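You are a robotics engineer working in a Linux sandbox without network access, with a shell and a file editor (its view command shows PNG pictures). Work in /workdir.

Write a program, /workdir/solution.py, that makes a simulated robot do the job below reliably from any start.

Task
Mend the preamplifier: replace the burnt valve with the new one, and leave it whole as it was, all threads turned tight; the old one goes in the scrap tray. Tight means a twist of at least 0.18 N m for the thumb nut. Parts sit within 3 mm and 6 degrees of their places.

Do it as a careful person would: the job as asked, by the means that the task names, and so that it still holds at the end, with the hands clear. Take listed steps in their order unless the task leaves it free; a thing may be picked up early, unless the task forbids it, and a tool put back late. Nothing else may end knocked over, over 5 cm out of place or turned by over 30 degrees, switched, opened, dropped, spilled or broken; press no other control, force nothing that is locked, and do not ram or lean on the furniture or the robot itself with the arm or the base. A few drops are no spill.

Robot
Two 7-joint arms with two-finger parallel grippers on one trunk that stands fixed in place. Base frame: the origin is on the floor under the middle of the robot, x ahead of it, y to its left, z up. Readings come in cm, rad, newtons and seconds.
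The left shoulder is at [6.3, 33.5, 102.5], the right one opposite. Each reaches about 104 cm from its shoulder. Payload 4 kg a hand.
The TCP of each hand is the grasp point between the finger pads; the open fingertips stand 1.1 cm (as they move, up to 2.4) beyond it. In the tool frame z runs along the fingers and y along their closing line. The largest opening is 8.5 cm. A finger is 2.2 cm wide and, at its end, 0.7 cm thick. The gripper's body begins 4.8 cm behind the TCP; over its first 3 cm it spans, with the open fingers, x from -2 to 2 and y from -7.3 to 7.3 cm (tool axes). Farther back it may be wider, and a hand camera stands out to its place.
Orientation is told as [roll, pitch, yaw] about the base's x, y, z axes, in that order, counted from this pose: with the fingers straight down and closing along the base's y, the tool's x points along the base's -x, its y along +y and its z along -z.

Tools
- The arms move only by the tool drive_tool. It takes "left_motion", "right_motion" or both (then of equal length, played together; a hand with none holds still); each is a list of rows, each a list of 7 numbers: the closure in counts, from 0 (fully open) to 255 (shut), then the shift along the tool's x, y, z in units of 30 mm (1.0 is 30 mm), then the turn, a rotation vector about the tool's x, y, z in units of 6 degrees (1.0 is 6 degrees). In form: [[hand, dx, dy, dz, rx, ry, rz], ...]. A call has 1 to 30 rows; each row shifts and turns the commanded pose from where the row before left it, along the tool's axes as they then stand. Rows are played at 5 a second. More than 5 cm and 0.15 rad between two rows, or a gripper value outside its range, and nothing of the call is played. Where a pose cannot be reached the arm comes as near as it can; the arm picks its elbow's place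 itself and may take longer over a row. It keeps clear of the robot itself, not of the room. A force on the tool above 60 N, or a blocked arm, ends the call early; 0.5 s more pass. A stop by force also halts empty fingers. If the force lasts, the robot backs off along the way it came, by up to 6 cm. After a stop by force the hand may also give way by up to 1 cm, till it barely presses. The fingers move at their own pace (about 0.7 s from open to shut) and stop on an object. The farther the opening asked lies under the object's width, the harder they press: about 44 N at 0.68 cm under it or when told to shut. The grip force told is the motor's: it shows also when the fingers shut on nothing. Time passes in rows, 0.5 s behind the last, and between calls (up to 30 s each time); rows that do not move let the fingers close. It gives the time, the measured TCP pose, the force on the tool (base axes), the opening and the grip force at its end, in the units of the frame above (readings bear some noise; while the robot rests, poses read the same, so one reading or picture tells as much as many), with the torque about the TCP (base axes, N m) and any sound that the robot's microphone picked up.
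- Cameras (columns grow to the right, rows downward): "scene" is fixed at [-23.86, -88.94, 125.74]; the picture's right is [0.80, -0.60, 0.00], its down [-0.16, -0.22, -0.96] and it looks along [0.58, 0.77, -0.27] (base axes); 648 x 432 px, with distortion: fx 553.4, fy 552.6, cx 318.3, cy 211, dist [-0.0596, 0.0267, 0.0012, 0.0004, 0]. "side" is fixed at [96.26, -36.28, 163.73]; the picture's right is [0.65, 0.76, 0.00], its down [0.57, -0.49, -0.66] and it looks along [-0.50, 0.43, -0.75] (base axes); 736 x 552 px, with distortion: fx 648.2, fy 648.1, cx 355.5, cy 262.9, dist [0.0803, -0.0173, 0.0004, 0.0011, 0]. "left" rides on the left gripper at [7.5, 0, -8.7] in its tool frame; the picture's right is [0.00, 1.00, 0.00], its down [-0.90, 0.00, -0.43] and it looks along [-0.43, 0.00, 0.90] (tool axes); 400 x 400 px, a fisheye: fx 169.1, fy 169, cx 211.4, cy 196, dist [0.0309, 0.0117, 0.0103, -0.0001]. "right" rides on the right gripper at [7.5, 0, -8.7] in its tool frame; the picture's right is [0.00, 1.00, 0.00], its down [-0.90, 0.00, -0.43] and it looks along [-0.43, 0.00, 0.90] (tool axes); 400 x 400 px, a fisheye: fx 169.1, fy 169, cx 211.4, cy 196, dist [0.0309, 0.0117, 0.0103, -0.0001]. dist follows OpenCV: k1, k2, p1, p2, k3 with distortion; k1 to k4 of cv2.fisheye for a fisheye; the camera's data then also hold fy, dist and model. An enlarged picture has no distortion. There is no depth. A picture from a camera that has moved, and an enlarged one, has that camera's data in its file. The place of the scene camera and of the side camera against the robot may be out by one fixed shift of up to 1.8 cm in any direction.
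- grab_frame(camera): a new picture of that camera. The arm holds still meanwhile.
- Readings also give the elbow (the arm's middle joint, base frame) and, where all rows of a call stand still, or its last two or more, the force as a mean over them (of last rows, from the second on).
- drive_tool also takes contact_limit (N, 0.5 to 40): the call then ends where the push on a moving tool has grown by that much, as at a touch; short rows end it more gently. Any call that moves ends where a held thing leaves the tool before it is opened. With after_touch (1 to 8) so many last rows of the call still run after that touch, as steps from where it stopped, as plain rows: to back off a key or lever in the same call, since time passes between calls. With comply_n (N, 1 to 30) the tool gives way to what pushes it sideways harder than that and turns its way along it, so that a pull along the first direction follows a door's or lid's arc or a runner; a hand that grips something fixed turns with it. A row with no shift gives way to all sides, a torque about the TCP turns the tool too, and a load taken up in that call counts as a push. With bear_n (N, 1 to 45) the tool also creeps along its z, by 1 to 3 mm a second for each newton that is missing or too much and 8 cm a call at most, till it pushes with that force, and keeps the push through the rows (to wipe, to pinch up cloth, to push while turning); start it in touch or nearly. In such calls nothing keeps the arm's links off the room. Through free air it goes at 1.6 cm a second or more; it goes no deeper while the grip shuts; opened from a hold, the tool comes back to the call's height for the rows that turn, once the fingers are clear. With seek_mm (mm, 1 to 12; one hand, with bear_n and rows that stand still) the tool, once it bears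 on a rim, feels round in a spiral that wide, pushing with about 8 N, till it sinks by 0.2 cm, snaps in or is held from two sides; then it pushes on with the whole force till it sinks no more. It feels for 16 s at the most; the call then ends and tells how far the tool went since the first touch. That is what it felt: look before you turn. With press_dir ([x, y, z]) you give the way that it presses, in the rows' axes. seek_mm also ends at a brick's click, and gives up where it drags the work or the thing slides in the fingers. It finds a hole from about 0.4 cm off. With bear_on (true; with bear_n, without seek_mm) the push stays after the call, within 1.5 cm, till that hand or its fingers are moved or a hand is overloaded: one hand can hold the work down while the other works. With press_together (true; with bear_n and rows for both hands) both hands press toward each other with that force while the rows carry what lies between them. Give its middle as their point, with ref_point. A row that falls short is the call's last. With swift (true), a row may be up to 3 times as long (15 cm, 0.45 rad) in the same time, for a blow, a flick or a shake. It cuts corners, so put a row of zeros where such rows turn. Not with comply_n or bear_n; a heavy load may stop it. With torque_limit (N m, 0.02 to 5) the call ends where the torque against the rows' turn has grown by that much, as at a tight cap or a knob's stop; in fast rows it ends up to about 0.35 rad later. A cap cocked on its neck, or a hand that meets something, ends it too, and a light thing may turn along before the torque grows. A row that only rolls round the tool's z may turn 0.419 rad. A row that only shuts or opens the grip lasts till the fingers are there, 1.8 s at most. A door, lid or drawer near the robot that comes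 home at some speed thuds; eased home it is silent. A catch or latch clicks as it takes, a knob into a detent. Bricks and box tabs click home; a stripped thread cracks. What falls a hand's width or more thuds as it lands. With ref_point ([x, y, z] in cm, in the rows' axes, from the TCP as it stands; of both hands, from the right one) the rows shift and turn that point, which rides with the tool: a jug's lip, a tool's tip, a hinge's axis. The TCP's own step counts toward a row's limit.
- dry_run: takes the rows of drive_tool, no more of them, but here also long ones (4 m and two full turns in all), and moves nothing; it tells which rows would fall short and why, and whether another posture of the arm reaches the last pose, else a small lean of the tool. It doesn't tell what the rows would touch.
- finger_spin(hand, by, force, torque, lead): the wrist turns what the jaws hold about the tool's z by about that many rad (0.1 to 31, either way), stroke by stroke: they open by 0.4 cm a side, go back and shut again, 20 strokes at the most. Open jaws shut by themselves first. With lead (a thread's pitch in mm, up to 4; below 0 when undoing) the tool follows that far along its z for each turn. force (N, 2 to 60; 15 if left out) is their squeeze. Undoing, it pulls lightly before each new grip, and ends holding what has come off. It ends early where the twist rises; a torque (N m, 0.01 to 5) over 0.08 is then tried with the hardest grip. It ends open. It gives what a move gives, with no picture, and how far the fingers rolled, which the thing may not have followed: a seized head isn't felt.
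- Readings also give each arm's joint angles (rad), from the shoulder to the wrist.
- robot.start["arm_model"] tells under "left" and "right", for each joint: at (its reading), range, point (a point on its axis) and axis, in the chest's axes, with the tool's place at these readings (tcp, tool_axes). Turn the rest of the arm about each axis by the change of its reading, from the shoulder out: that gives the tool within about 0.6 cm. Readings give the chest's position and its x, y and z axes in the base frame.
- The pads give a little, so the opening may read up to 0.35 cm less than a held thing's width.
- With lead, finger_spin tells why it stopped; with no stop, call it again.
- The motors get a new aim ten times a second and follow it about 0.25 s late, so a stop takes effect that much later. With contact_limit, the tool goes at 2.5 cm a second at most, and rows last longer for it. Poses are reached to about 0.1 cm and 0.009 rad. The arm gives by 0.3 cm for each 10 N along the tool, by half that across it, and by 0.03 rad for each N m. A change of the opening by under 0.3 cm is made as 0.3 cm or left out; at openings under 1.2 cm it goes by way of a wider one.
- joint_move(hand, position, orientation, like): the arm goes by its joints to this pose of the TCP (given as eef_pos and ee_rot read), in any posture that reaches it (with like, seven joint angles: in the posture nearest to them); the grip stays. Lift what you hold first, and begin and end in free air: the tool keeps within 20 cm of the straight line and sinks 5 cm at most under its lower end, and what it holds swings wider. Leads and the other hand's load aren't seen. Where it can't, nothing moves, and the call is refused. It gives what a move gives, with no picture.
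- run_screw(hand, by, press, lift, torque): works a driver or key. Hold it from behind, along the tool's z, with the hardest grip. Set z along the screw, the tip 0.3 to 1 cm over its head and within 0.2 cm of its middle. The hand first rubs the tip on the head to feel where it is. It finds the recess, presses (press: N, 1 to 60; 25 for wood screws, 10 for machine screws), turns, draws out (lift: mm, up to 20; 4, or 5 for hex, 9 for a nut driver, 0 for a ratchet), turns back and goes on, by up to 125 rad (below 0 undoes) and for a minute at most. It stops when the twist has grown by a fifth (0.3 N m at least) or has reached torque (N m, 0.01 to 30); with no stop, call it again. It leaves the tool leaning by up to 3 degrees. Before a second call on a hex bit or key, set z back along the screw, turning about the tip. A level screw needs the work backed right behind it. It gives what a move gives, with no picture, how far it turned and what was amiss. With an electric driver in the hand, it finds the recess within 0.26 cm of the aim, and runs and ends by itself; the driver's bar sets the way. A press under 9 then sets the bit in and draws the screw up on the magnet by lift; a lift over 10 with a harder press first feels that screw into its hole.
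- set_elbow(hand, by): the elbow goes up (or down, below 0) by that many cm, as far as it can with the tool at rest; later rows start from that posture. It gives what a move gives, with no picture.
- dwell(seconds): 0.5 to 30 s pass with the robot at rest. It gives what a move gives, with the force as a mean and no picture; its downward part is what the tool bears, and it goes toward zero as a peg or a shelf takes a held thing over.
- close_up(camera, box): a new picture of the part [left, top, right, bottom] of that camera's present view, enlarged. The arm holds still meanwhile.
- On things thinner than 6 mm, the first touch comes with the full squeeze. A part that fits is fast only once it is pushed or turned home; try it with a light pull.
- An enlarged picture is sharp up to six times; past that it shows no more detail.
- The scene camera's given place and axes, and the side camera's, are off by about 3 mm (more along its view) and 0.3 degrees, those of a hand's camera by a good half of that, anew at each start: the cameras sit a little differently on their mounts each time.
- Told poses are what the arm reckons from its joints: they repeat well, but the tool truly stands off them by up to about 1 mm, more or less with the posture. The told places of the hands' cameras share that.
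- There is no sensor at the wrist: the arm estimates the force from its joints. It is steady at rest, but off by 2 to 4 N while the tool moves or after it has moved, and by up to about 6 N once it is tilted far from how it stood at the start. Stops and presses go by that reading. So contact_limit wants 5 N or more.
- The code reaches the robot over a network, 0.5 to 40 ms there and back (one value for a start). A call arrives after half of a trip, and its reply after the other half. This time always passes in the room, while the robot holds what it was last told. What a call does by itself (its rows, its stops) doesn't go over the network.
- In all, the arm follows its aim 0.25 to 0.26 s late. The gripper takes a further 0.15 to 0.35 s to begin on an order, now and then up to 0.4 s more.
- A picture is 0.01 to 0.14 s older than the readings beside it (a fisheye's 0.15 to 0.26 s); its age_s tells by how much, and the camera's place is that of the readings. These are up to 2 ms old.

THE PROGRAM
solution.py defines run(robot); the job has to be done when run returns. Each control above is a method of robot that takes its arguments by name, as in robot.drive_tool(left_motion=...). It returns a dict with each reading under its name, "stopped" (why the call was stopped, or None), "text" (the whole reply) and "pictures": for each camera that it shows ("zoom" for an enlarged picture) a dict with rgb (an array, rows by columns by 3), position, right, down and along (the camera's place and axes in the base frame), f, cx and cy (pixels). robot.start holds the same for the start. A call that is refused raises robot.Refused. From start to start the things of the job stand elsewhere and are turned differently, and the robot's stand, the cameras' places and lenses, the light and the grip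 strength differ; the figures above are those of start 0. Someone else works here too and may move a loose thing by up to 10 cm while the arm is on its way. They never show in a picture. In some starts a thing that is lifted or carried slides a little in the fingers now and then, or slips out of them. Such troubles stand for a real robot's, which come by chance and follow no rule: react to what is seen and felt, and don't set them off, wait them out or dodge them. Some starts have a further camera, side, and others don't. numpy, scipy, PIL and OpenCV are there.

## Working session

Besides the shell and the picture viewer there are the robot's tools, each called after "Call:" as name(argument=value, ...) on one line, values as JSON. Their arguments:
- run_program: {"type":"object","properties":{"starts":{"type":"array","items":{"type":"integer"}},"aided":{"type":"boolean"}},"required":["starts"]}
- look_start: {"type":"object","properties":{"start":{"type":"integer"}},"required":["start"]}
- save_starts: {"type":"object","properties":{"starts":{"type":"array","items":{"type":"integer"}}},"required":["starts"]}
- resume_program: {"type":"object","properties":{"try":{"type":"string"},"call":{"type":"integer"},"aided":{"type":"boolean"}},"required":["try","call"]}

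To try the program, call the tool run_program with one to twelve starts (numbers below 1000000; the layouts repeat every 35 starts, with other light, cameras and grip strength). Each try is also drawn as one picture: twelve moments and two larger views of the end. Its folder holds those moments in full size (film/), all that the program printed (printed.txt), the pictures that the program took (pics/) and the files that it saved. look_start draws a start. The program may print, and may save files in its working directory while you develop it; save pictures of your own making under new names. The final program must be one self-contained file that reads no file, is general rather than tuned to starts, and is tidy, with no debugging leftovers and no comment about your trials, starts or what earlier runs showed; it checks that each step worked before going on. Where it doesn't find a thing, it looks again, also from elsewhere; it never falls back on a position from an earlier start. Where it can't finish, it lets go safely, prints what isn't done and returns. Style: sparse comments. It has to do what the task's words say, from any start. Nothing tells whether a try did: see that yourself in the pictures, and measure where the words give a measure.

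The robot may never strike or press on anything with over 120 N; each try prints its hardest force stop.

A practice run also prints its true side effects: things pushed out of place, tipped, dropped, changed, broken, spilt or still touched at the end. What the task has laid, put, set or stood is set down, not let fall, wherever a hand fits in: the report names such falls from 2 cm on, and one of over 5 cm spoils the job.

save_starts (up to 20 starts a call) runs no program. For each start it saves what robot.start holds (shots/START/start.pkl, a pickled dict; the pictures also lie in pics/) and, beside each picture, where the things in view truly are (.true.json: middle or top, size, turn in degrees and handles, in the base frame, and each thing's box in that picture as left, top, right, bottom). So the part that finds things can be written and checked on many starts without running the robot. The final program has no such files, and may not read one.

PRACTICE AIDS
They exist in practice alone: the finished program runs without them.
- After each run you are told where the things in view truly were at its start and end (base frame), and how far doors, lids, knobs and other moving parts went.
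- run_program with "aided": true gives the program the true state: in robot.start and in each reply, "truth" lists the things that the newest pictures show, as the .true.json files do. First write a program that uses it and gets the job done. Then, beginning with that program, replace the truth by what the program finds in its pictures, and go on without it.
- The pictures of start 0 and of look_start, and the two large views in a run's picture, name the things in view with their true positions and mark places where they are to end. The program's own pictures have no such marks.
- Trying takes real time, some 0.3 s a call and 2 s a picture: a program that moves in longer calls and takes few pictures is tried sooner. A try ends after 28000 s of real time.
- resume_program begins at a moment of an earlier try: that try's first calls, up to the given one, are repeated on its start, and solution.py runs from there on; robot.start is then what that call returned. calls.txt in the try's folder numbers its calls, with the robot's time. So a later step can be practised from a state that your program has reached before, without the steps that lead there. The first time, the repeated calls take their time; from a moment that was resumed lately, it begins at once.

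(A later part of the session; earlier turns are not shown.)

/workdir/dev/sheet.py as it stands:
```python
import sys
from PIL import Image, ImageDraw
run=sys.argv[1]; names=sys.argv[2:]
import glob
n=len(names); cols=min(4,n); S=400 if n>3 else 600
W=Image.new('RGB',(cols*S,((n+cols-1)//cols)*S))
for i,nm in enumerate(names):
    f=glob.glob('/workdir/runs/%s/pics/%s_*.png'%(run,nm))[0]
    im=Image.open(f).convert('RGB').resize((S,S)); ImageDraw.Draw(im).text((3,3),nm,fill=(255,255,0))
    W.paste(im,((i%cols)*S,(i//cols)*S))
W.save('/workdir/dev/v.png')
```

Call:
run_program(starts=[817,818,819,820,821,822,823,824,825,826,827,828])

```text
start 817: the program ran to its end; ended at 1600 s after 747 calls; force stops 0; side effects: none; picture: runs/049_start817/film.png
truly, at the start (base frame, cm): preamplifier chassis middle [63.3, -5.3, 84.1], turned -91.0 degrees; valve cage middle [61.4, -5.2, 85.4], turned -91.0 degrees; valve middle [61.4, -0.7, 85.0], turned -91.0 degrees; valve middle [61.4, -5.2, 85.0], turned -91.0 degrees; valve middle [67.5, -22.8, 80.9], turned -91.0 degrees; thumb nut middle [61.5, 3.0, 90.6], turned -91.0 degrees; thumb nut middle [61.3, -13.4, 90.6], turned -91.0 degrees; burnt valve middle [61.3, -9.7, 85.0], turned -91.0 degrees; scrap tray top [59.4, -32.4, 77.3], turned -91.0 degrees; scrap tray middle [59.4, -32.4, 78.4], turned -91.0 degrees
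truly, at the end (base frame, cm): preamplifier chassis middle [63.3, -5.2, 84.1], turned -91.0 degrees; valve cage middle [61.4, -5.2, 85.4], turned -91.0 degrees; valve middle [61.5, -0.7, 85.0], turned -91.0 degrees; valve middle [61.4, -5.2, 85.0], turned -91.0 degrees; valve middle [61.3, -9.7, 85.0], turned -91.0 degrees; thumb nut middle [61.5, 3.0, 90.6], turned 152.0 degrees; thumb nut middle [61.3, -13.4, 90.6], turned 85.0 degrees; burnt valve middle [59.2, -32.5, 78.8], turned 12.0 degrees; scrap tray top [59.4, -32.4, 77.3], turned -91.0 degrees; preamplifier leaflet middle [61.6, 54.4, 89.3], turned -92.0 degrees; scrap tray middle [59.4, -32.4, 78.4], turned -91.0 degrees
truly, parts that move: cassette deck dub button slides from 0 (shut) to 2 (open) mm: -0 at the start, -0 to -0 on the way, -0 at the end; cassette deck input knob turns from 0 (shut) to 270 (open) degrees: 162 at the start, 162 to 162 on the way, 162 at the end; cassette deck stop button slides from 0 (shut) to 2 (open) mm: -0 at the start, -0 to -0 on the way, -0 at the end; cassette deck forward button slides from 0 (shut) to 2 (open) mm: -0 at the start, -0 to -0 on the way, -0 at the end; cassette deck play button slides from 0 (shut) to 2 (open) mm: -0 at the start, -0 to -0 on the way, -0 at the end; cassette deck rewind button slides from 0 (shut) to 2 (open) mm: -0 at the start, -0 to -0 on the way, -0 at the end; disc writer write button slides from 0 (shut) to 2 (open) mm: -0 at the start, -0 to -0 on the way, -0 at the end; cassette deck power switch turns from 0 (shut) to 50 (open) degrees: 0 at the start, 0 to 0 on the way, 0 at the end
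Done: find the amplifier.
Done: take off the left nut.
Done: take off the right nut.
Done: take off the cage.
Done: take off the clamp bar.
Done: find the burnt valve.
Done: put the burnt valve in the tray.
Done: plug in the new valve.
Done: put back the clamp bar.
Done: put back the cage.
Done: screw on the left nut.
Done: screw on the right nut.

start 818: the program ran to its end; ended at 1602 s after 752 calls; force stops 0; side effects: none; picture: runs/049_start818/film.png
truly, at the start (base frame, cm): preamplifier chassis middle [51.0, 50.1, 84.1], turned -44.0 degrees; valve cage middle [49.7, 48.7, 85.4], turned -44.0 degrees; valve middle [46.5, 51.9, 85.0], turned -44.0 degrees; valve middle [49.7, 48.7, 85.0], turned -44.0 degrees; valve middle [66.7, 41.1, 80.9], turned -44.0 degrees; thumb nut middle [43.8, 54.4, 90.6], turned -44.0 degrees; thumb nut middle [55.6, 43.0, 90.6], turned -44.0 degrees; burnt valve middle [52.9, 45.6, 85.0], turned -44.0 degrees; scrap tray top [68.1, 28.6, 77.3], turned -44.0 degrees
truly, at the end (base frame, cm): preamplifier chassis middle [51.0, 50.1, 84.1], turned -44.0 degrees; clamp bar middle [49.6, 48.7, 89.0], turned -44.0 degrees; valve cage middle [49.7, 48.7, 85.4], turned -44.0 degrees; valve middle [46.5, 51.9, 85.0], turned -44.0 degrees; valve middle [49.7, 48.7, 85.0], turned -44.0 degrees; valve middle [52.9, 45.6, 85.0], turned -44.0 degrees; thumb nut middle [43.8, 54.4, 90.6], turned 124.0 degrees; thumb nut middle [55.6, 43.0, 90.6], turned 4.0 degrees; burnt valve middle [68.4, 28.8, 78.8], turned 66.0 degrees; scrap tray top [68.1, 28.6, 77.3], turned -44.0 degrees; preamplifier service board middle [51.0, 50.1, 77.1], turned -44.0 degrees; cassette deck dub button middle [65.1, 61.5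, 82.6], slid to -0.0 (shut 0.0, open 0.2); cassette deck input knob middle [71.1, 57.6, 83.1], turned to 162.0 degrees (shut 0.0, open 270.0); cassette deck stop button middle [62.2, 64.3, 82.6], slid to -0.0 (shut 0.0, open 0.2); scrap tray middle [68.1, 28.6, 78.4], turned -44.0 degrees; cassette deck forward button middle [59.4, 67.2, 82.6], slid to -0.0 (shut 0.0, open 0.2)
truly, parts that move: cassette deck dub button slides from 0 (shut) to 2 (open) mm: -0 at the start, -0 to -0 on the way, -0 at the end; cassette deck input knob turns from 0 (shut) to 270 (open) degrees: 162 at the start, 162 to 162 on the way, 162 at the end; cassette deck stop button slides from 0 (shut) to 2 (open) mm: -0 at the start, -0 to -0 on the way, -0 at the end; cassette deck forward button slides from 0 (shut) to 2 (open) mm: -0 at the start, -0 to -0 on the way, -0 at the end; cassette deck play button slides from 0 (shut) to 2 (open) mm: -0 at the start, -0 to -0 on the way, -0 at the end; cassette deck rewind button slides from 0 (shut) to 2 (open) mm: -0 at the start, -0 to -0 on the way, -0 at the end; cassette deck power switch turns from 0 (shut) to 50 (open) degrees: 0 at the start, 0 to 0 on the way, 0 at the end; battery drawer slides from 0 (shut) to 336 (open) mm: 0 at the start, 0 to 0 on the way, 0 at the end
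Done: find the amplifier.
Done: take off the left nut.
Done: take off the right nut.
Done: take off the cage.
Done: take off the clamp bar.
Done: find the burnt valve.
Done: put the burnt valve in the tray.
Done: plug in the new valve.
Done: put back the clamp bar.
Trouble: stopped in row 4 (left hand): the held thing left the tool; the commanded pose is now the measured one.
Done: put back the cage.
Done: screw on the left nut.
Done: screw on the right nut.

start 819: the program ran to its end; ended at 1707 s after 797 calls; force stops 0; side effects: none; picture: runs/049_start819/film.png
truly, at the start (base frame, cm): preamplifier chassis middle [67.1, -3.6, 84.1], turned -89.0 degrees; valve cage middle [65.2, -3.7, 85.4], turned -89.0 degrees; valve middle [65.1, 0.8, 85.0], turned -89.0 degrees; valve middle [65.2, -3.7, 85.0], turned -89.0 degrees; valve middle [72.1, -21.0, 80.9], turned -89.0 degrees; thumb nut middle [65.0, 4.5, 90.6], turned -89.0 degrees; thumb nut middle [65.4, -11.9, 90.6], turned -89.0 degrees; burnt valve middle [65.3, -8.2, 85.0], turned -89.0 degrees; scrap tray top [64.3, -30.9, 77.3], turned -89.0 degrees
truly, at the end (base frame, cm): preamplifier chassis middle [67.1, -3.6, 84.1], turned -89.0 degrees; valve cage middle [65.3, -3.7, 85.4], turned -89.0 degrees; valve middle [65.1, 0.8, 85.0], turned -89.0 degrees; valve middle [65.2, -3.7, 85.0], turned -89.0 degrees; valve middle [65.3, -8.2, 85.0], turned -89.0 degrees; thumb nut middle [65.0, 4.5, 90.6], turned -66.0 degrees; thumb nut middle [65.4, -11.9, 90.6], turned -88.0 degrees; burnt valve middle [64.2, -31.0, 78.8], turned 42.0 degrees; scrap tray top [64.3, -30.9, 77.3], turned -89.0 degrees; scrap tray middle [64.3, -30.9, 78.4], turned -89.0 degrees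; preamplifier leaflet middle [69.5, 59.6, 89.3], turned -90.0 degrees
truly, parts that move: cassette deck dub button slides from 0 (shut) to 2 (open) mm: -0 at the start, -0 to -0 on the way, -0 at the end; cassette deck stop button slides from 0 (shut) to 2 (open) mm: -0 at the start, -0 to -0 on the way, -0 at the end; cassette deck input knob turns from 0 (shut) to 270 (open) degrees: 162 at the start, 162 to 162 on the way, 162 at the end; cassette deck forward button slides from 0 (shut) to 2 (open) mm: -0 at the start, -0 to -0 on the way, -0 at the end; cassette deck play button slides from 0 (shut) to 2 (open) mm: -0 at the start, -0 to -0 on the way, -0 at the end; cassette deck rewind button slides from 0 (shut) to 2 (open) mm: -0 at the start, -0 to -0 on the way, -0 at the end; cassette deck power switch turns from 0 (shut) to 50 (open) degrees: 0 at the start, 0 to 0 on the way, 0 at the end; cable tester test button slides from 0 (shut) to 2 (open) mm: -0 at the start, -0 to -0 on the way, -0 at the end
Done: find the amplifier.
Done: take off the left nut.
Done: take off the right nut.
Done: take off the cage.
Done: take off the clamp bar.
Done: find the burnt valve.
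Done: put the burnt valve in the tray.
Done: plug in the new valve.
Done: put back the clamp bar.
Done: put back the cage.
Done: screw on the left nut.
Done: screw on the right nut.

start 820: the program ran to its end; ended at 1606 s after 754 calls; force stops 0; side effects: none; picture: runs/049_start820/film.png
truly, at the start (base frame, cm): preamplifier chassis middle [46.8, -46.6, 84.1], turned -134.0 degrees; valve cage middle [45.5, -45.3, 85.4], turned -134.0 degrees; valve middle [48.6, -42.0, 85.0], turned -134.0 degrees; valve middle [45.5, -45.3, 85.0], turned -134.0 degrees; valve middle [38.0, -62.4, 80.9], turned -134.0 degrees; thumb nut middle [51.1, -39.3, 90.6], turned -134.0 degrees; thumb nut middle [39.8, -51.2, 90.6], turned -134.0 degrees; burnt valve middle [42.4, -48.5, 85.0], turned -134.0 degrees; scrap tray top [25.6, -63.9, 77.3], turned -134.0 degrees; preamplifier service board middle [46.8, -46.6, 77.1], turned -134.0 degrees; disc writer write button middle [52.5, -64.8, 80.2], slid to -0.0 (shut 0.0, open 0.2); cassette deck input knob middle [64.7, -56.9, 83.1], turned to 162.0 degrees (shut 0.0, open 270.0); cassette deck dub button middle [68.6, -50.9, 82.6], slid to -0.0 (shut 0.0, open 0.2); disc writer verify button middle [44.3, -73.0, 80.2], slid to -0.0 (shut 0.0, open 0.2); scrap tray middle [25.6, -63.9, 78.4], turned -134.0 degrees; cassette deck stop button middle [71.4, -48.1, 82.6], slid to -0.0 (shut 0.0, open 0.2)
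truly, at the end (base frame, cm): preamplifier chassis middle [46.8, -46.6, 84.1], turned -134.0 degrees; valve cage middle [45.4, -45.3, 85.4], turned -134.0 degrees; valve middle [48.5, -42.0, 85.0], turned -134.0 degrees; valve middle [45.4, -45.3, 85.0], turned -134.0 degrees; valve middle [42.3, -48.5, 85.0], turned -134.0 degrees; thumb nut middle [51.1, -39.3, 90.6], turned 36.0 degrees; thumb nut middle [39.8, -51.2, 90.6], turned 159.0 degrees; burnt valve middle [25.4, -64.0, 78.8], turned 18.0 degrees; scrap tray top [25.5, -63.9, 77.3], turned -134.0 degrees; cassette deck dub button middle [68.6, -50.9, 82.6], slid to -0.0 (shut 0.0, open 0.2); cassette deck input knob middle [64.7, -56.9, 83.1], turned to 162.0 degrees (shut 0.0, open 270.0); preamplifier service board middle [46.8, -46.6, 77.1], turned -134.0 degrees; cassette deck stop button middle [71.4, -48.1, 82.6], slid to -0.0 (shut 0.0, open 0.2); cassette deck forward button middle [74.2, -45.3, 82.6], slid to -0.0 (shut 0.0, open 0.2); cassette deck play button middle [77.1, -42.4, 82.6], slid to -0.0 (shut 0.0, open 0.2); disc writer write button middle [52.5, -64.8, 80.2], slid to -0.0 (shut 0.0, open 0.2)
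truly, parts that move: disc writer write button slides from 0 (shut) to 2 (open) mm: -0 at the start, -0 to -0 on the way, -0 at the end; cassette deck input knob turns from 0 (shut) to 270 (open) degrees: 162 at the start, 162 to 162 on the way, 162 at the end; cassette deck dub button slides from 0 (shut) to 2 (open) mm: -0 at the start, -0 to -0 on the way, -0 at the end; disc writer verify button slides from 0 (shut) to 2 (open) mm: -0 at the start, -0 to -0 on the way, -0 at the end; cassette deck stop button slides from 0 (shut) to 2 (open) mm: -0 at the start, -0 to -0 on the way, -0 at the end; cassette deck forward button slides from 0 (shut) to 2 (open) mm: -0 at the start, -0 to -0 on the way, -0 at the end; cassette deck play button slides from 0 (shut) to 2 (open) mm: -0 at the start, -0 to -0 on the way, -0 at the end; cassette deck rewind button slides from 0 (shut) to 2 (open) mm: -0 at the start, -0 to -0 on the way, -0 at the end
Done: find the amplifier.
Done: take off the left nut.
Done: take off the right nut.
Done: take off the cage.
Done: take off the clamp bar.
Done: find the burnt valve.
Done: put the burnt valve in the tray.
Done: plug in the new valve.
Done: put back the clamp bar.
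Done: put back the cage.
Done: screw on the left nut.
Done: screw on the right nut.

start 821: the program ran to its end; ended at 1805 s after 858 calls; force stops 0; side effects: none; picture: runs/049_start821/film.png
truly, at the start (base frame, cm): preamplifier chassis middle [50.2, 57.6, 84.1], turned -47.0 degrees; valve cage middle [48.8, 56.2, 85.4], turned -47.0 degrees; valve middle [45.7, 59.5, 85.0], turned -47.0 degrees; valve middle [48.8, 56.2, 85.0], turned -47.0 degrees; valve middle [65.5, 47.9, 80.9], turned -47.0 degrees; thumb nut middle [43.2, 62.2, 90.6], turned -47.0 degrees; thumb nut middle [54.4, 50.3, 90.6], turned -47.0 degrees; burnt valve middle [51.9, 53.0, 85.0], turned -47.0 degrees; scrap tray top [66.3, 35.4, 77.3], turned -47.0 degrees; preamplifier service board middle [50.2, 57.6, 77.1], turned -47.0 degrees; cassette deck stop button middle [62.2, 71.4, 82.6], slid to -0.0 (shut 0.0, open 0.2); cassette deck dub button middle [65.0, 68.6, 82.6], slid to -0.0 (shut 0.0, open 0.2)
truly, at the end (base frame, cm): preamplifier chassis middle [50.2, 57.6, 84.1], turned -47.0 degrees; clamp bar middle [48.8, 56.3, 89.0], turned -47.0 degrees; valve cage middle [48.8, 56.3, 85.4], turned -47.0 degrees; valve middle [45.7, 59.5, 85.0], turned -47.0 degrees; valve middle [48.8, 56.3, 85.0], turned -47.0 degrees; valve middle [51.9, 53.0, 85.0], turned -47.0 degrees; thumb nut middle [43.2, 62.2, 90.6], turned 115.0 degrees; thumb nut middle [54.4, 50.3, 90.6], turned -149.0 degrees; burnt valve middle [66.4, 35.1, 78.8], turned -138.0 degrees; scrap tray top [66.3, 35.4, 77.3], turned -47.0 degrees; scrap tray middle [66.3, 35.4, 78.4], turned -47.0 degrees; preamplifier service board middle [50.2, 57.6, 77.1], turned -47.0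 degrees
truly, parts that move: cassette deck stop button slides from 0 (shut) to 2 (open) mm: -0 at the start, -0 to -0 on the way, -0 at the end; cassette deck dub button slides from 0 (shut) to 2 (open) mm: -0 at the start, -0 to -0 on the way, -0 at the end; cassette deck forward button slides from 0 (shut) to 2 (open) mm: -0 at the start, -0 to -0 on the way, -0 at the end; cassette deck play button slides from 0 (shut) to 2 (open) mm: -0 at the start, -0 to -0 on the way, -0 at the end; cassette deck input knob turns from 0 (shut) to 270 (open) degrees: 162 at the start, 162 to 162 on the way, 162 at the end; cassette deck rewind button slides from 0 (shut) to 2 (open) mm: -0 at the start, -0 to -0 on the way, -0 at the end; cable tester test button slides from 0 (shut) to 2 (open) mm: -0 at the start, -0 to -0 on the way, -0 at the end; battery drawer slides from 0 (shut) to 336 (open) mm: 0 at the start, 0 to 0 on the way, 0 at the end
Done: find the amplifier.
Done: take off the left nut.
Done: take off the right nut.
Done: take off the cage.
Done: take off the clamp bar.
Done: find the burnt valve.
Done: put the burnt valve in the tray.
Done: plug in the new valve.
Trouble: the fingers missed the clamp bar.
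Trouble: the fingers missed the clamp bar.
Trouble: the fingers missed the clamp bar.
Done: put back the clamp bar.
Done: put back the cage.
Done: screw on the left nut.
Done: screw on the right nut.

start 822: the program ran to its end; ended at 1650 s after 768 calls; force stops 0; side effects: none; picture: runs/049_start822/film.png
truly, at the start (base frame, cm): preamplifier chassis middle [61.9, 14.2, 84.1], turned -92.0 degrees; valve cage middle [60.0, 14.3, 85.4], turned -92.0 degrees; valve middle [60.2, 18.8, 85.0], turned -92.0 degrees; valve middle [60.0, 14.3, 85.0], turned -92.0 degrees; valve middle [65.6, -3.5, 80.9], turned -92.0 degrees; thumb nut middle [60.3, 22.5, 90.6], turned -92.0 degrees; thumb nut middle [59.6, 6.1, 90.6], turned -92.0 degrees; burnt valve middle [59.8, 9.8, 85.0], turned -92.0 degrees; scrap tray top [57.2, -12.8, 77.3], turned -92.0 degrees; scrap tray middle [57.2, -12.8, 78.4], turned -92.0 degrees
truly, at the end (base frame, cm): preamplifier chassis middle [61.9, 14.2, 84.1], turned -92.0 degrees; valve cage middle [60.1, 14.2, 85.4], turned -92.0 degrees; valve middle [60.2, 18.8, 85.0], turned -92.0 degrees; valve middle [60.0, 14.3, 85.0], turned -92.0 degrees; valve middle [59.8, 9.8, 85.0], turned -92.0 degrees; thumb nut middle [60.3, 22.5, 90.6], turned -42.0 degrees; thumb nut middle [59.6, 6.1, 90.6], turned 174.0 degrees; burnt valve middle [57.0, -12.4, 78.8], turned 112.0 degrees; scrap tray top [57.2, -12.8, 77.3], turned -92.0 degrees; drum sampler erase button middle [78.5, -42.5, 80.7], slid to -0.0 (shut 0.0, open 0.2)
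truly, parts that move: drum sampler erase button slides from 0 (shut) to 2 (open) mm: -0 at the start, -0 to -0 on the way, -0 at the end; cassette deck forward button slides from 0 (shut) to 2 (open) mm: -0 at the start, -0 to -0 on the way, -0 at the end; cassette deck play button slides from 0 (shut) to 2 (open) mm: -0 at the start, -0 to -0 on the way, -0 at the end; cassette deck stop button slides from 0 (shut) to 2 (open) mm: -0 at the start, -0 to -0 on the way, -0 at the end; cassette deck rewind button slides from 0 (shut) to 2 (open) mm: -0 at the start, -0 to -0 on the way, -0 at the end; cassette deck dub button slides from 0 (shut) to 2 (open) mm: -0 at the start, -0 to -0 on the way, -0 at the end; cassette deck input knob turns from 0 (shut) to 270 (open) degrees: 162 at the start, 162 to 162 on the way, 162 at the end; cassette deck power switch turns from 0 (shut) to 50 (open) degrees: 0 at the start, 0 to 0 on the way, 0 at the end
Done: find the amplifier.
Done: take off the left nut.
Done: take off the right nut.
Done: take off the cage.
Done: take off the clamp bar.
Done: find the burnt valve.
Done: put the burnt valve in the tray.
Done: plug in the new valve.
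Done: put back the clamp bar.
Done: put back the cage.
Done: screw on the left nut.
Done: screw on the right nut.

start 823: the program ran to its end; ended at 1310 s after 701 calls; force stops 0; side effects: none; picture: runs/049_start823/film.png
truly, at the start (base frame, cm): preamplifier chassis middle [70.2, 15.1, 84.1], turned -91.0 degrees; valve cage middle [68.3, 15.1, 85.4], turned -91.0 degrees; valve middle [68.3, 19.6, 85.0], turned -91.0 degrees; valve middle [68.3, 15.1, 85.0], turned -91.0 degrees; valve middle [74.4, -2.5, 80.9], turned -91.0 degrees; thumb nut middle [68.4, 23.3, 90.6], turned -91.0 degrees; thumb nut middle [68.1, 6.9, 90.6], turned -91.0 degrees; burnt valve middle [68.2, 10.6, 85.0], turned -91.0 degrees; scrap tray top [66.3, -12.1, 77.3], turned -91.0 degrees; scrap tray middle [66.3, -12.1, 78.4], turned -91.0 degrees
truly, at the end (base frame, cm): preamplifier chassis middle [70.2, 15.1, 84.1], turned -91.0 degrees; clamp bar middle [81.2, 38.4, 77.1], turned -82.0 degrees; valve cage middle [63.9, 39.1, 81.4], turned -91.0 degrees; valve middle [68.3, 19.6, 85.0], turned -91.0 degrees; valve middle [68.3, 15.1, 85.0], turned -91.0 degrees; valve middle [68.2, 10.6, 85.0], turned -151.0 degrees; thumb nut middle [69.9, 34.6, 77.7], turned 59.0 degrees; thumb nut middle [63.6, -1.9, 77.7], turned -149.0 degrees; burnt valve middle [65.6, -13.1, 78.8], turned -161.0 degrees; scrap tray top [66.3, -12.0, 77.3], turned -91.0 degrees
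truly, parts that move: cassette deck forward button slides from 0 (shut) to 2 (open) mm: -0 at the start, -0 to -0 on the way, -0 at the end; cassette deck stop button slides from 0 (shut) to 2 (open) mm: -0 at the start, -0 to -0 on the way, -0 at the end; cassette deck dub button slides from 0 (shut) to 2 (open) mm: -0 at the start, -0 to -0 on the way, -0 at the end; cassette deck play button slides from 0 (shut) to 2 (open) mm: -0 at the start, -0 to -0 on the way, -0 at the end; cassette deck rewind button slides from 0 (shut) to 2 (open) mm: -0 at the start, -0 to -0 on the way, -0 at the end; cassette deck input knob turns from 0 (shut) to 270 (open) degrees: 162 at the start, 162 to 162 on the way, 162 at the end; disc writer write button slides from 0 (shut) to 2 (open) mm: -0 at the start, -0 to -0 on the way, -0 at the end; cassette deck power switch turns from 0 (shut) to 50 (open) degrees: 0 at the start, 0 to 0 on the way, 0 at the end
Done: find the amplifier.
Done: take off the left nut.
Done: take off the right nut.
Trouble: the cage left the fingers.
Done: take off the cage.
Done: take off the clamp bar.
Done: find the burnt valve.
Done: put the burnt valve in the tray.
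Done: plug in the new valve.
Trouble: the fingers missed the clamp bar.
Trouble: the fingers missed the clamp bar.
Trouble: no hand can get at the clamp bar.
Trouble: no hand can get at the clamp bar.
Trouble: no hand can get at the clamp bar.
Trouble: no hand can get at the clamp bar.
Trouble: no hand can get at the clamp bar.
Trouble: no hand can get at the clamp bar.
Trouble: no hand can get at the clamp bar.
Trouble: no hand can get at the clamp bar.
Not done: put back the clamp bar; put back the cage; screw on the left nut; screw on the right nut

start 824: the program ran to its end; ended at 1538 s after 717 calls; force stops 0; side effects: none; picture: runs/049_start824/film.png
truly, at the start (base frame, cm): preamplifier chassis middle [66.3, 14.7, 84.1], turned -92.0 degrees; valve cage middle [64.4, 14.7, 85.4], turned -92.0 degrees; valve middle [64.6, 19.2, 85.0], turned -92.0 degrees; valve middle [64.4, 14.7, 85.0], turned -92.0 degrees; valve middle [70.4, -2.9, 80.9], turned -92.0 degrees; thumb nut middle [64.7, 22.9, 90.6], turned -92.0 degrees; thumb nut middle [64.2, 6.5, 90.6], turned -92.0 degrees; burnt valve middle [64.3, 10.2, 85.0], turned -92.0 degrees; scrap tray top [62.1, -12.4, 77.3], turned -92.0 degrees; preamplifier service board middle [66.3, 14.7, 77.1], turned -92.0 degrees
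truly, at the end (base frame, cm): preamplifier chassis middle [66.4, 14.7, 84.1], turned -92.0 degrees; valve cage middle [64.5, 14.7, 85.4], turned -92.0 degrees; valve middle [64.6, 19.2, 85.0], turned -92.0 degrees; valve middle [64.5, 14.7, 85.0], turned -92.0 degrees; valve middle [64.3, 10.2, 85.0], turned -122.0 degrees; thumb nut middle [64.7, 22.9, 90.6], turned 17.0 degrees; thumb nut middle [64.2, 6.5, 90.6], turned -96.0 degrees; burnt valve middle [62.1, -12.7, 78.8], turned 88.0 degrees; scrap tray top [62.1, -12.4, 77.3], turned -92.0 degrees
truly, parts that move: cassette deck forward button slides from 0 (shut) to 2 (open) mm: -0 at the start, -0 to -0 on the way, -0 at the end; cassette deck play button slides from 0 (shut) to 2 (open) mm: -0 at the start, -0 to -0 on the way, -0 at the end; cassette deck stop button slides from 0 (shut) to 2 (open) mm: -0 at the start, -0 to -0 on the way, -0 at the end; cassette deck rewind button slides from 0 (shut) to 2 (open) mm: -0 at the start, -0 to -0 on the way, -0 at the end; cassette deck dub button slides from 0 (shut) to 2 (open) mm: -0 at the start, -0 to -0 on the way, -0 at the end; cassette deck power switch turns from 0 (shut) to 50 (open) degrees: 0 at the start, 0 to 0 on the way, 0 at the end; cassette deck input knob turns from 0 (shut) to 270 (open) degrees: 162 at the start, 162 to 162 on the way, 162 at the end; disc writer write button slides from 0 (shut) to 2 (open) mm: -0 at the start, -0 to -0 on the way, -0 at the end
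Done: find the amplifier.
Done: take off the left nut.
Done: take off the right nut.
Done: take off the cage.
Done: take off the clamp bar.
Done: find the burnt valve.
Done: put the burnt valve in the tray.
Done: plug in the new valve.
Done: put back the clamp bar.
Done: put back the cage.
Done: screw on the left nut.
Done: screw on the right nut.

start 825: the program ran to its end; ended at 1592 s after 734 calls; force stops 0; side effects: none; picture: runs/049_start825/film.png
truly, at the start (base frame, cm): preamplifier chassis middle [61.2, 8.1, 84.1], turned -92.0 degrees; valve cage middle [59.3, 8.2, 85.4], turned -92.0 degrees; valve middle [59.5, 12.7, 85.0], turned -92.0 degrees; valve middle [59.3, 8.2, 85.0], turned -92.0 degrees; valve middle [65.1, -9.5, 80.9], turned -92.0 degrees; thumb nut middle [59.6, 16.4, 90.6], turned -92.0 degrees; thumb nut middle [59.0, 0.0, 90.6], turned -92.0 degrees; burnt valve middle [59.2, 3.7, 85.0], turned -92.0 degrees; scrap tray top [56.8, -19.0, 77.3], turned -92.0 degrees; scrap tray middle [56.8, -19.0, 78.4], turned -92.0 degrees
truly, at the end (base frame, cm): preamplifier chassis middle [61.2, 8.1, 84.1], turned -92.0 degrees; valve cage middle [59.3, 8.1, 85.4], turned -92.0 degrees; valve middle [59.5, 12.7, 85.0], turned -92.0 degrees; valve middle [59.3, 8.2, 85.0], turned -92.0 degrees; valve middle [59.1, 3.7, 85.0], turned -92.0 degrees; thumb nut middle [59.6, 16.4, 90.6], turned -147.0 degrees; thumb nut middle [59.0, 0.0, 90.6], turned -51.0 degrees; burnt valve middle [56.7, -19.2, 78.8], turned 83.0 degrees; scrap tray top [56.8, -19.0, 77.3], turned -92.0 degrees; scrap tray middle [56.8, -19.0, 78.4], turned -92.0 degrees
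truly, parts that move: cassette deck forward button slides from 0 (shut) to 2 (open) mm: -0 at the start, -0 to -0 on the way, -0 at the end; cassette deck stop button slides from 0 (shut) to 2 (open) mm: -0 at the start, -0 to -0 on the way, -0 at the end; cassette deck play button slides from 0 (shut) to 2 (open) mm: -0 at the start, -0 to -0 on the way, -0 at the end; cassette deck dub button slides from 0 (shut) to 2 (open) mm: -0 at the start, -0 to -0 on the way, -0 at the end; cassette deck rewind button slides from 0 (shut) to 2 (open) mm: -0 at the start, -0 to -0 on the way, -0 at the end; cassette deck power switch turns from 0 (shut) to 50 (open) degrees: 0 at the start, 0 to 0 on the way, 0 at the end; cassette deck input knob turns from 0 (shut) to 270 (open) degrees: 162 at the start, 162 to 162 on the way, 162 at the end; cable tester test button slides from 0 (shut) to 2 (open) mm: -0 at the start, -0 to -0 on the way, -0 at the end
Done: find the amplifier.
Done: take off the left nut.
Done: take off the right nut.
Done: take off the cage.
Done: take off the clamp bar.
Done: find the burnt valve.
Done: put the burnt valve in the tray.
Done: plug in the new valve.
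Done: put back the clamp bar.
Done: put back the cage.
Done: screw on the left nut.
Done: screw on the right nut.

start 826: the program ran to its end; ended at 1631 s after 746 calls; force stops 0; side effects: none; picture: runs/049_start826/film.png
truly, at the start (base frame, cm): preamplifier chassis middle [55.9, 2.4, 84.1], turned -94.0 degrees; valve cage middle [54.0, 2.5, 85.4], turned -94.0 degrees; valve middle [54.3, 7.0, 85.0], turned -94.0 degrees; valve middle [54.0, 2.5, 85.0], turned -94.0 degrees; valve middle [59.1, -15.4, 80.9], turned -94.0 degrees; thumb nut middle [54.6, 10.7, 90.6], turned -94.0 degrees; thumb nut middle [53.4, -5.6, 90.6], turned -94.0 degrees; burnt valve middle [53.7, -2.0, 85.0], turned -94.0 degrees; scrap tray top [50.5, -24.5, 77.3], turned -94.0 degrees; scrap tray middle [50.5, -24.5, 78.4], turned -94.0 degrees; preamplifier service board middle [55.9, 2.4, 77.1], turned -94.0 degrees
truly, at the end (base frame, cm): preamplifier chassis middle [55.9, 2.4, 84.1], turned -94.0 degrees; valve cage middle [54.0, 2.6, 85.4], turned -94.0 degrees; valve middle [54.3, 7.0, 85.0], turned -94.0 degrees; valve middle [54.0, 2.6, 85.0], turned -94.0 degrees; valve middle [53.7, -1.9, 85.0], turned -94.0 degrees; thumb nut middle [54.6, 10.7, 90.6], turned -47.0 degrees; thumb nut middle [53.4, -5.6, 90.6], turned 109.0 degrees; burnt valve middle [50.6, -25.3, 78.8], turned 70.0 degrees; scrap tray top [50.5, -24.5, 77.3], turned -94.0 degrees; preamplifier leaflet middle [57.5, 61.3, 89.3], turned -95.0 degrees; scrap tray middle [50.5, -24.5, 78.4], turned -94.0 degrees; cable tester test button middle [74.2, 44.5, 80.7], slid to -0.0 (shut 0.0, open 0.2); drum sampler erase button middle [73.5, -47.5, 80.7], slid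 to -0.0 (shut 0.0, open 0.2); cassette deck power switch middle [75.9, 26.0, 83.5], turned to 0.0 degrees (shut 0.0, open 50.0); disc writer verify button middle [73.0, -30.3, 80.2], slid to -0.0 (shut 0.0, open 0.2); drum sampler play button middle [76.5, -47.5, 80.7], slid to -0.0 (shut 0.0, open 0.2)
truly, parts that move: cable tester test button slides from 0 (shut) to 2 (open) mm: -0 at the start, -0 to -0 on the way, -0 at the end; cassette deck power switch turns from 0 (shut) to 50 (open) degrees: 0 at the start, 0 to 0 on the way, 0 at the end; drum sampler erase button slides from 0 (shut) to 2 (open) mm: -0 at the start, -0 to -0 on the way, -0 at the end; disc writer verify button slides from 0 (shut) to 2 (open) mm: -0 at the start, -0 to -0 on the way, -0 at the end; drum sampler play button slides from 0 (shut) to 2 (open) mm: -0 at the start, -0 to -0 on the way, -0 at the end; cassette deck dub button slides from 0 (shut) to 2 (open) mm: -0 at the start, -0 to -0 on the way, -0 at the end; cassette deck stop button slides from 0 (shut) to 2 (open) mm: -0 at the start, -0 to -0 on the way, -0 at the end; cassette deck forward button slides from 0 (shut) to 2 (open) mm: -0 at the start, -0 to -0 on the way, -0 at the end
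Done: find the amplifier.
Done: take off the left nut.
Done: take off the right nut.
Done: take off the cage.
Done: take off the clamp bar.
Done: find the burnt valve.
Done: put the burnt valve in the tray.
Done: plug in the new valve.
Done: put back the clamp bar.
Done: put back the cage.
Done: screw on the left nut.
Done: screw on the right nut.

start 827: the program ran to its end; ended at 1744 s after 781 calls; force stops 0; side effects: none; picture: runs/049_start827/film.png
truly, at the start (base frame, cm): preamplifier chassis middle [67.0, -4.5, 84.1], turned -92.0 degrees; valve cage middle [65.1, -4.4, 85.4], turned -92.0 degrees; valve middle [65.3, 0.0, 85.0], turned -92.0 degrees; valve middle [65.1, -4.4, 85.0], turned -92.0 degrees; valve middle [70.9, -22.2, 80.9], turned -92.0 degrees; thumb nut middle [65.4, 3.7, 90.6], turned -92.0 degrees; thumb nut middle [64.8, -12.6, 90.6], turned -92.0 degrees; burnt valve middle [65.0, -8.9, 85.0], turned -92.0 degrees; scrap tray top [62.5, -31.6, 77.3], turned -92.0 degrees; preamplifier service board middle [67.0, -4.5, 77.1], turned -92.0 degrees
truly, at the end (base frame, cm): preamplifier chassis middle [67.0, -4.5, 84.1], turned -92.0 degrees; valve cage middle [65.2, -4.3, 85.4], turned -92.0 degrees; valve middle [65.3, 0.1, 85.0], turned -92.0 degrees; valve middle [65.1, -4.4, 85.0], turned -92.0 degrees; valve middle [65.0, -8.9, 85.0], turned -92.0 degrees; thumb nut middle [65.5, 3.8, 90.6], turned 109.0 degrees; thumb nut middle [64.8, -12.6, 90.6], turned 84.0 degrees; burnt valve middle [62.4, -32.0, 78.8], turned 28.0 degrees; scrap tray top [62.5, -31.6, 77.3], turned -92.0 degrees; preamplifier leaflet middle [69.3, 56.7, 89.3], turned -89.0 degrees; scrap tray middle [62.5, -31.6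, 78.4], turned -92.0 degrees
truly, parts that move: cassette deck dub button slides from 0 (shut) to 2 (open) mm: -0 at the start, -0 to -0 on the way, -0 at the end; cassette deck input knob turns from 0 (shut) to 270 (open) degrees: 162 at the start, 162 to 162 on the way, 162 at the end; cassette deck stop button slides from 0 (shut) to 2 (open) mm: -0 at the start, -0 to -0 on the way, -0 at the end; cassette deck forward button slides from 0 (shut) to 2 (open) mm: -0 at the start, -0 to -0 on the way, -0 at the end; cassette deck play button slides from 0 (shut) to 2 (open) mm: -0 at the start, -0 to -0 on the way, -0 at the end; disc writer write button slides from 0 (shut) to 2 (open) mm: -0 at the start, -0 to -0 on the way, -0 at the end; cassette deck rewind button slides from 0 (shut) to 2 (open) mm: -0 at the start, -0 to -0 on the way, -0 at the end; battery drawer slides from 0 (shut) to 336 (open) mm: 0 at the start, 0 to 0 on the way, 0 at the end
Done: find the amplifier.
Done: take off the left nut.
Done: take off the right nut.
Done: take off the cage.
Done: take off the clamp bar.
Done: find the burnt valve.
Done: put the burnt valve in the tray.
Done: plug in the new valve.
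Done: put back the clamp bar.
Done: put back the cage.
Done: screw on the left nut.
Done: screw on the right nut.

start 828: the program ran to its end; ended at 1654 s after 740 calls; force stops 0; side effects: none; picture: runs/049_start828/film.png
truly, at the start (base frame, cm): preamplifier chassis middle [57.3, 7.0, 84.1], turned -89.0 degrees; valve cage middle [55.4, 7.0, 85.4], turned -89.0 degrees; valve middle [55.3, 11.5, 85.0], turned -89.0 degrees; valve middle [55.4, 7.0, 85.0], turned -89.0 degrees; valve middle [62.3, -10.4, 80.9], turned -89.0 degrees; thumb nut middle [55.2, 15.2, 90.6], turned -89.0 degrees; thumb nut middle [55.6, -1.2, 90.6], turned -89.0 degrees; burnt valve middle [55.5, 2.5, 85.0], turned -89.0 degrees; scrap tray top [54.5, -20.3, 77.3], turned -89.0 degrees; scrap tray middle [54.5, -20.3, 78.4], turned -89.0 degrees; preamplifier service board middle [57.3, 7.0, 77.1], turned -89.0 degrees; cassette deck forward button middle [74.5, 15.5, 82.6], slid to -0.0 (shut 0.0, open 0.2); cassette deck play button middle [74.5, 19.5, 82.6], slid to -0.0 (shut 0.0, open 0.2); cassette deck stop button middle [74.5, 11.5, 82.6], slid to -0.0 (shut 0.0, open 0.2); cassette deck rewind button middle [74.5, 23.5, 82.6], slid to -0.0 (shut 0.0, open 0.2); cassette deck dub button middle [74.5, 7.5, 82.6], slid to -0.0 (shut 0.0, open 0.2)
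truly, at the end (base frame, cm): preamplifier chassis middle [57.3, 7.0, 84.1], turned -89.0 degrees; valve cage middle [55.5, 7.0, 85.4], turned -88.0 degrees; valve middle [55.3, 11.5, 85.0], turned -89.0 degrees; valve middle [55.4, 7.0, 85.0], turned -89.0 degrees; valve middle [55.5, 2.5, 85.0], turned -81.0 degrees; thumb nut middle [55.2, 15.2, 90.6], turned -110.0 degrees; thumb nut middle [55.6, -1.2, 90.6], turned 137.0 degrees; burnt valve middle [54.6, -20.3, 78.8], turned 43.0 degrees; scrap tray top [54.5, -20.3, 77.3], turned -89.0 degrees; cassette deck power switch middle [75.9, 31.0, 83.5], turned to 0.0 degrees (shut 0.0, open 50.0); drum sampler erase button middle [73.5, -42.5, 80.7], slid to -0.0 (shut 0.0, open 0.2); preamplifier leaflet middle [57.4, 67.5, 89.3], turned -88.0 degrees; scrap tray middle [54.5, -20.3, 78.4], turned -89.0 degrees; cable tester test button middle [74.2, 49.5, 80.7], slid to -0.0 (shut 0.0, open 0.2); drum sampler play button middle [76.5, -42.5, 80.7], slid to -0.0 (shut 0.0, open 0.2); cassette deck rewind button middle [74.5, 23.5, 82.6], slid to -0.0 (shut 0.0, open 0.2)
truly, parts that move: cassette deck forward button slides from 0 (shut) to 2 (open) mm: -0 at the start, -0 to -0 on the way, -0 at the end; cassette deck play button slides from 0 (shut) to 2 (open) mm: -0 at the start, -0 to -0 on the way, -0 at the end; cassette deck stop button slides from 0 (shut) to 2 (open) mm: -0 at the start, -0 to -0 on the way, -0 at the end; cassette deck rewind button slides from 0 (shut) to 2 (open) mm: -0 at the start, -0 to -0 on the way, -0 at the end; cassette deck dub button slides from 0 (shut) to 2 (open) mm: -0 at the start, -0 to -0 on the way, -0 at the end; cassette deck power switch turns from 0 (shut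) to 50 (open) degrees: 0 at the start, 0 to 0 on the way, 0 at the end; cable tester test button slides from 0 (shut) to 2 (open) mm: -0 at the start, -0 to -0 on the way, -0 at the end; disc writer write button slides from 0 (shut) to 2 (open) mm: -0 at the start, -0 to -0 on the way, -0 at the end
Done: find the amplifier.
Done: take off the left nut.
Done: take off the right nut.
Done: take off the cage.
Done: take off the clamp bar.
Done: find the burnt valve.
Done: put the burnt valve in the tray.
Done: plug in the new valve.
Done: put back the clamp bar.
Done: put back the cage.
Done: screw on the left nut.
Done: screw on the right nut.
```

```bash
cd /workdir && cp solution.py final_v8.py && cp -r src src_v8 && for r in 821 823; do echo $r; ls runs/049_start$r/pics/*.png | sed 's#.*/##; s/.png//; s/_zoom//' | sort -n | awk -F_ '$1>400' | tr '\n' ' '; echo; done
```

```text
821
402_left 406_left 411 412 417 422 442 447 464 472_left 476_left 480_left 484 485 490 495 513 518 533 534 535 539 543 556 562 568 573 586 587 588 593 597 610 615 621 627 642 647 648 653 663 667 680 685 697 701 716 721 735 739 751 756 762 767 779 783 784 790 799 803 818 822 836 841 853 858 873 877 891 896 
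823
407 408 413 419 432 437 438 443 455 460 467 472 479_left 483_left 487_left 491 492 499 505 519 526_left 530_left 534_left 539 540 545 550 567 574_left 579_left 583_left 587 588 598_left 601_left 605_left 609 610 618_left 622_left 626_left 630 631 640_left 644_left 648_left 652 653 662_left 666_left 670_left 674 675 682_left 686_left 690_left 694 695 705_left 709_left 713_left 717 718 726_left 730_left 734_left 738 739 
```

View /workdir/runs/049_start823/film.png

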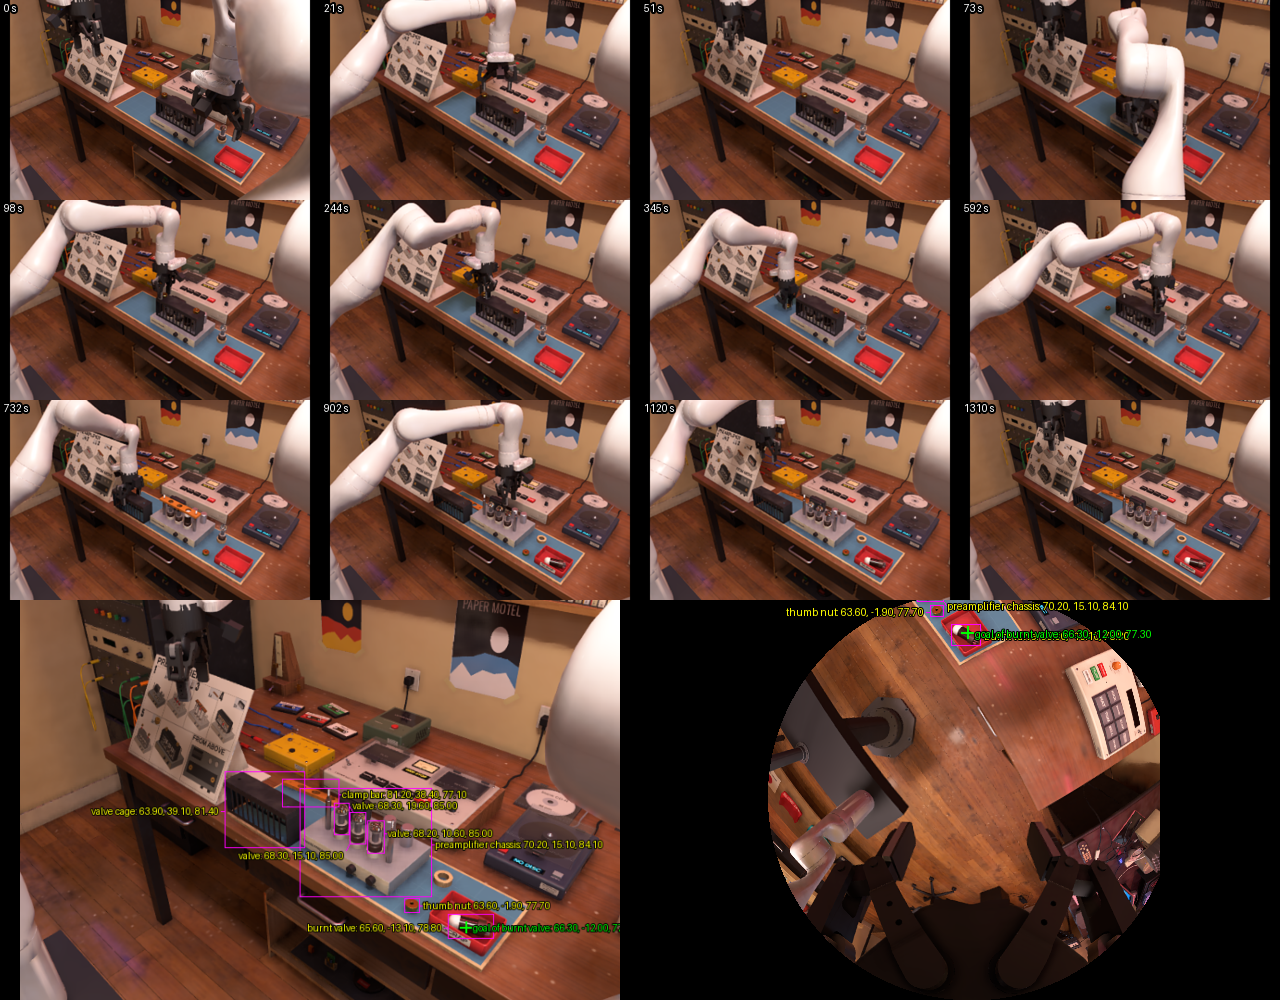

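```bash
cd /workdir && python dev/sheet.py 049_start823 460 467 472 479 491 492 499 505 519 539 540 545 550 567 587 588 && cp dev/v.png dev/v1.png && python dev/sheet.py 049_start821 402 411 412 417 422 442 447 464 472 484 485 490 495 513 518 533
```

```text
(no output)
```

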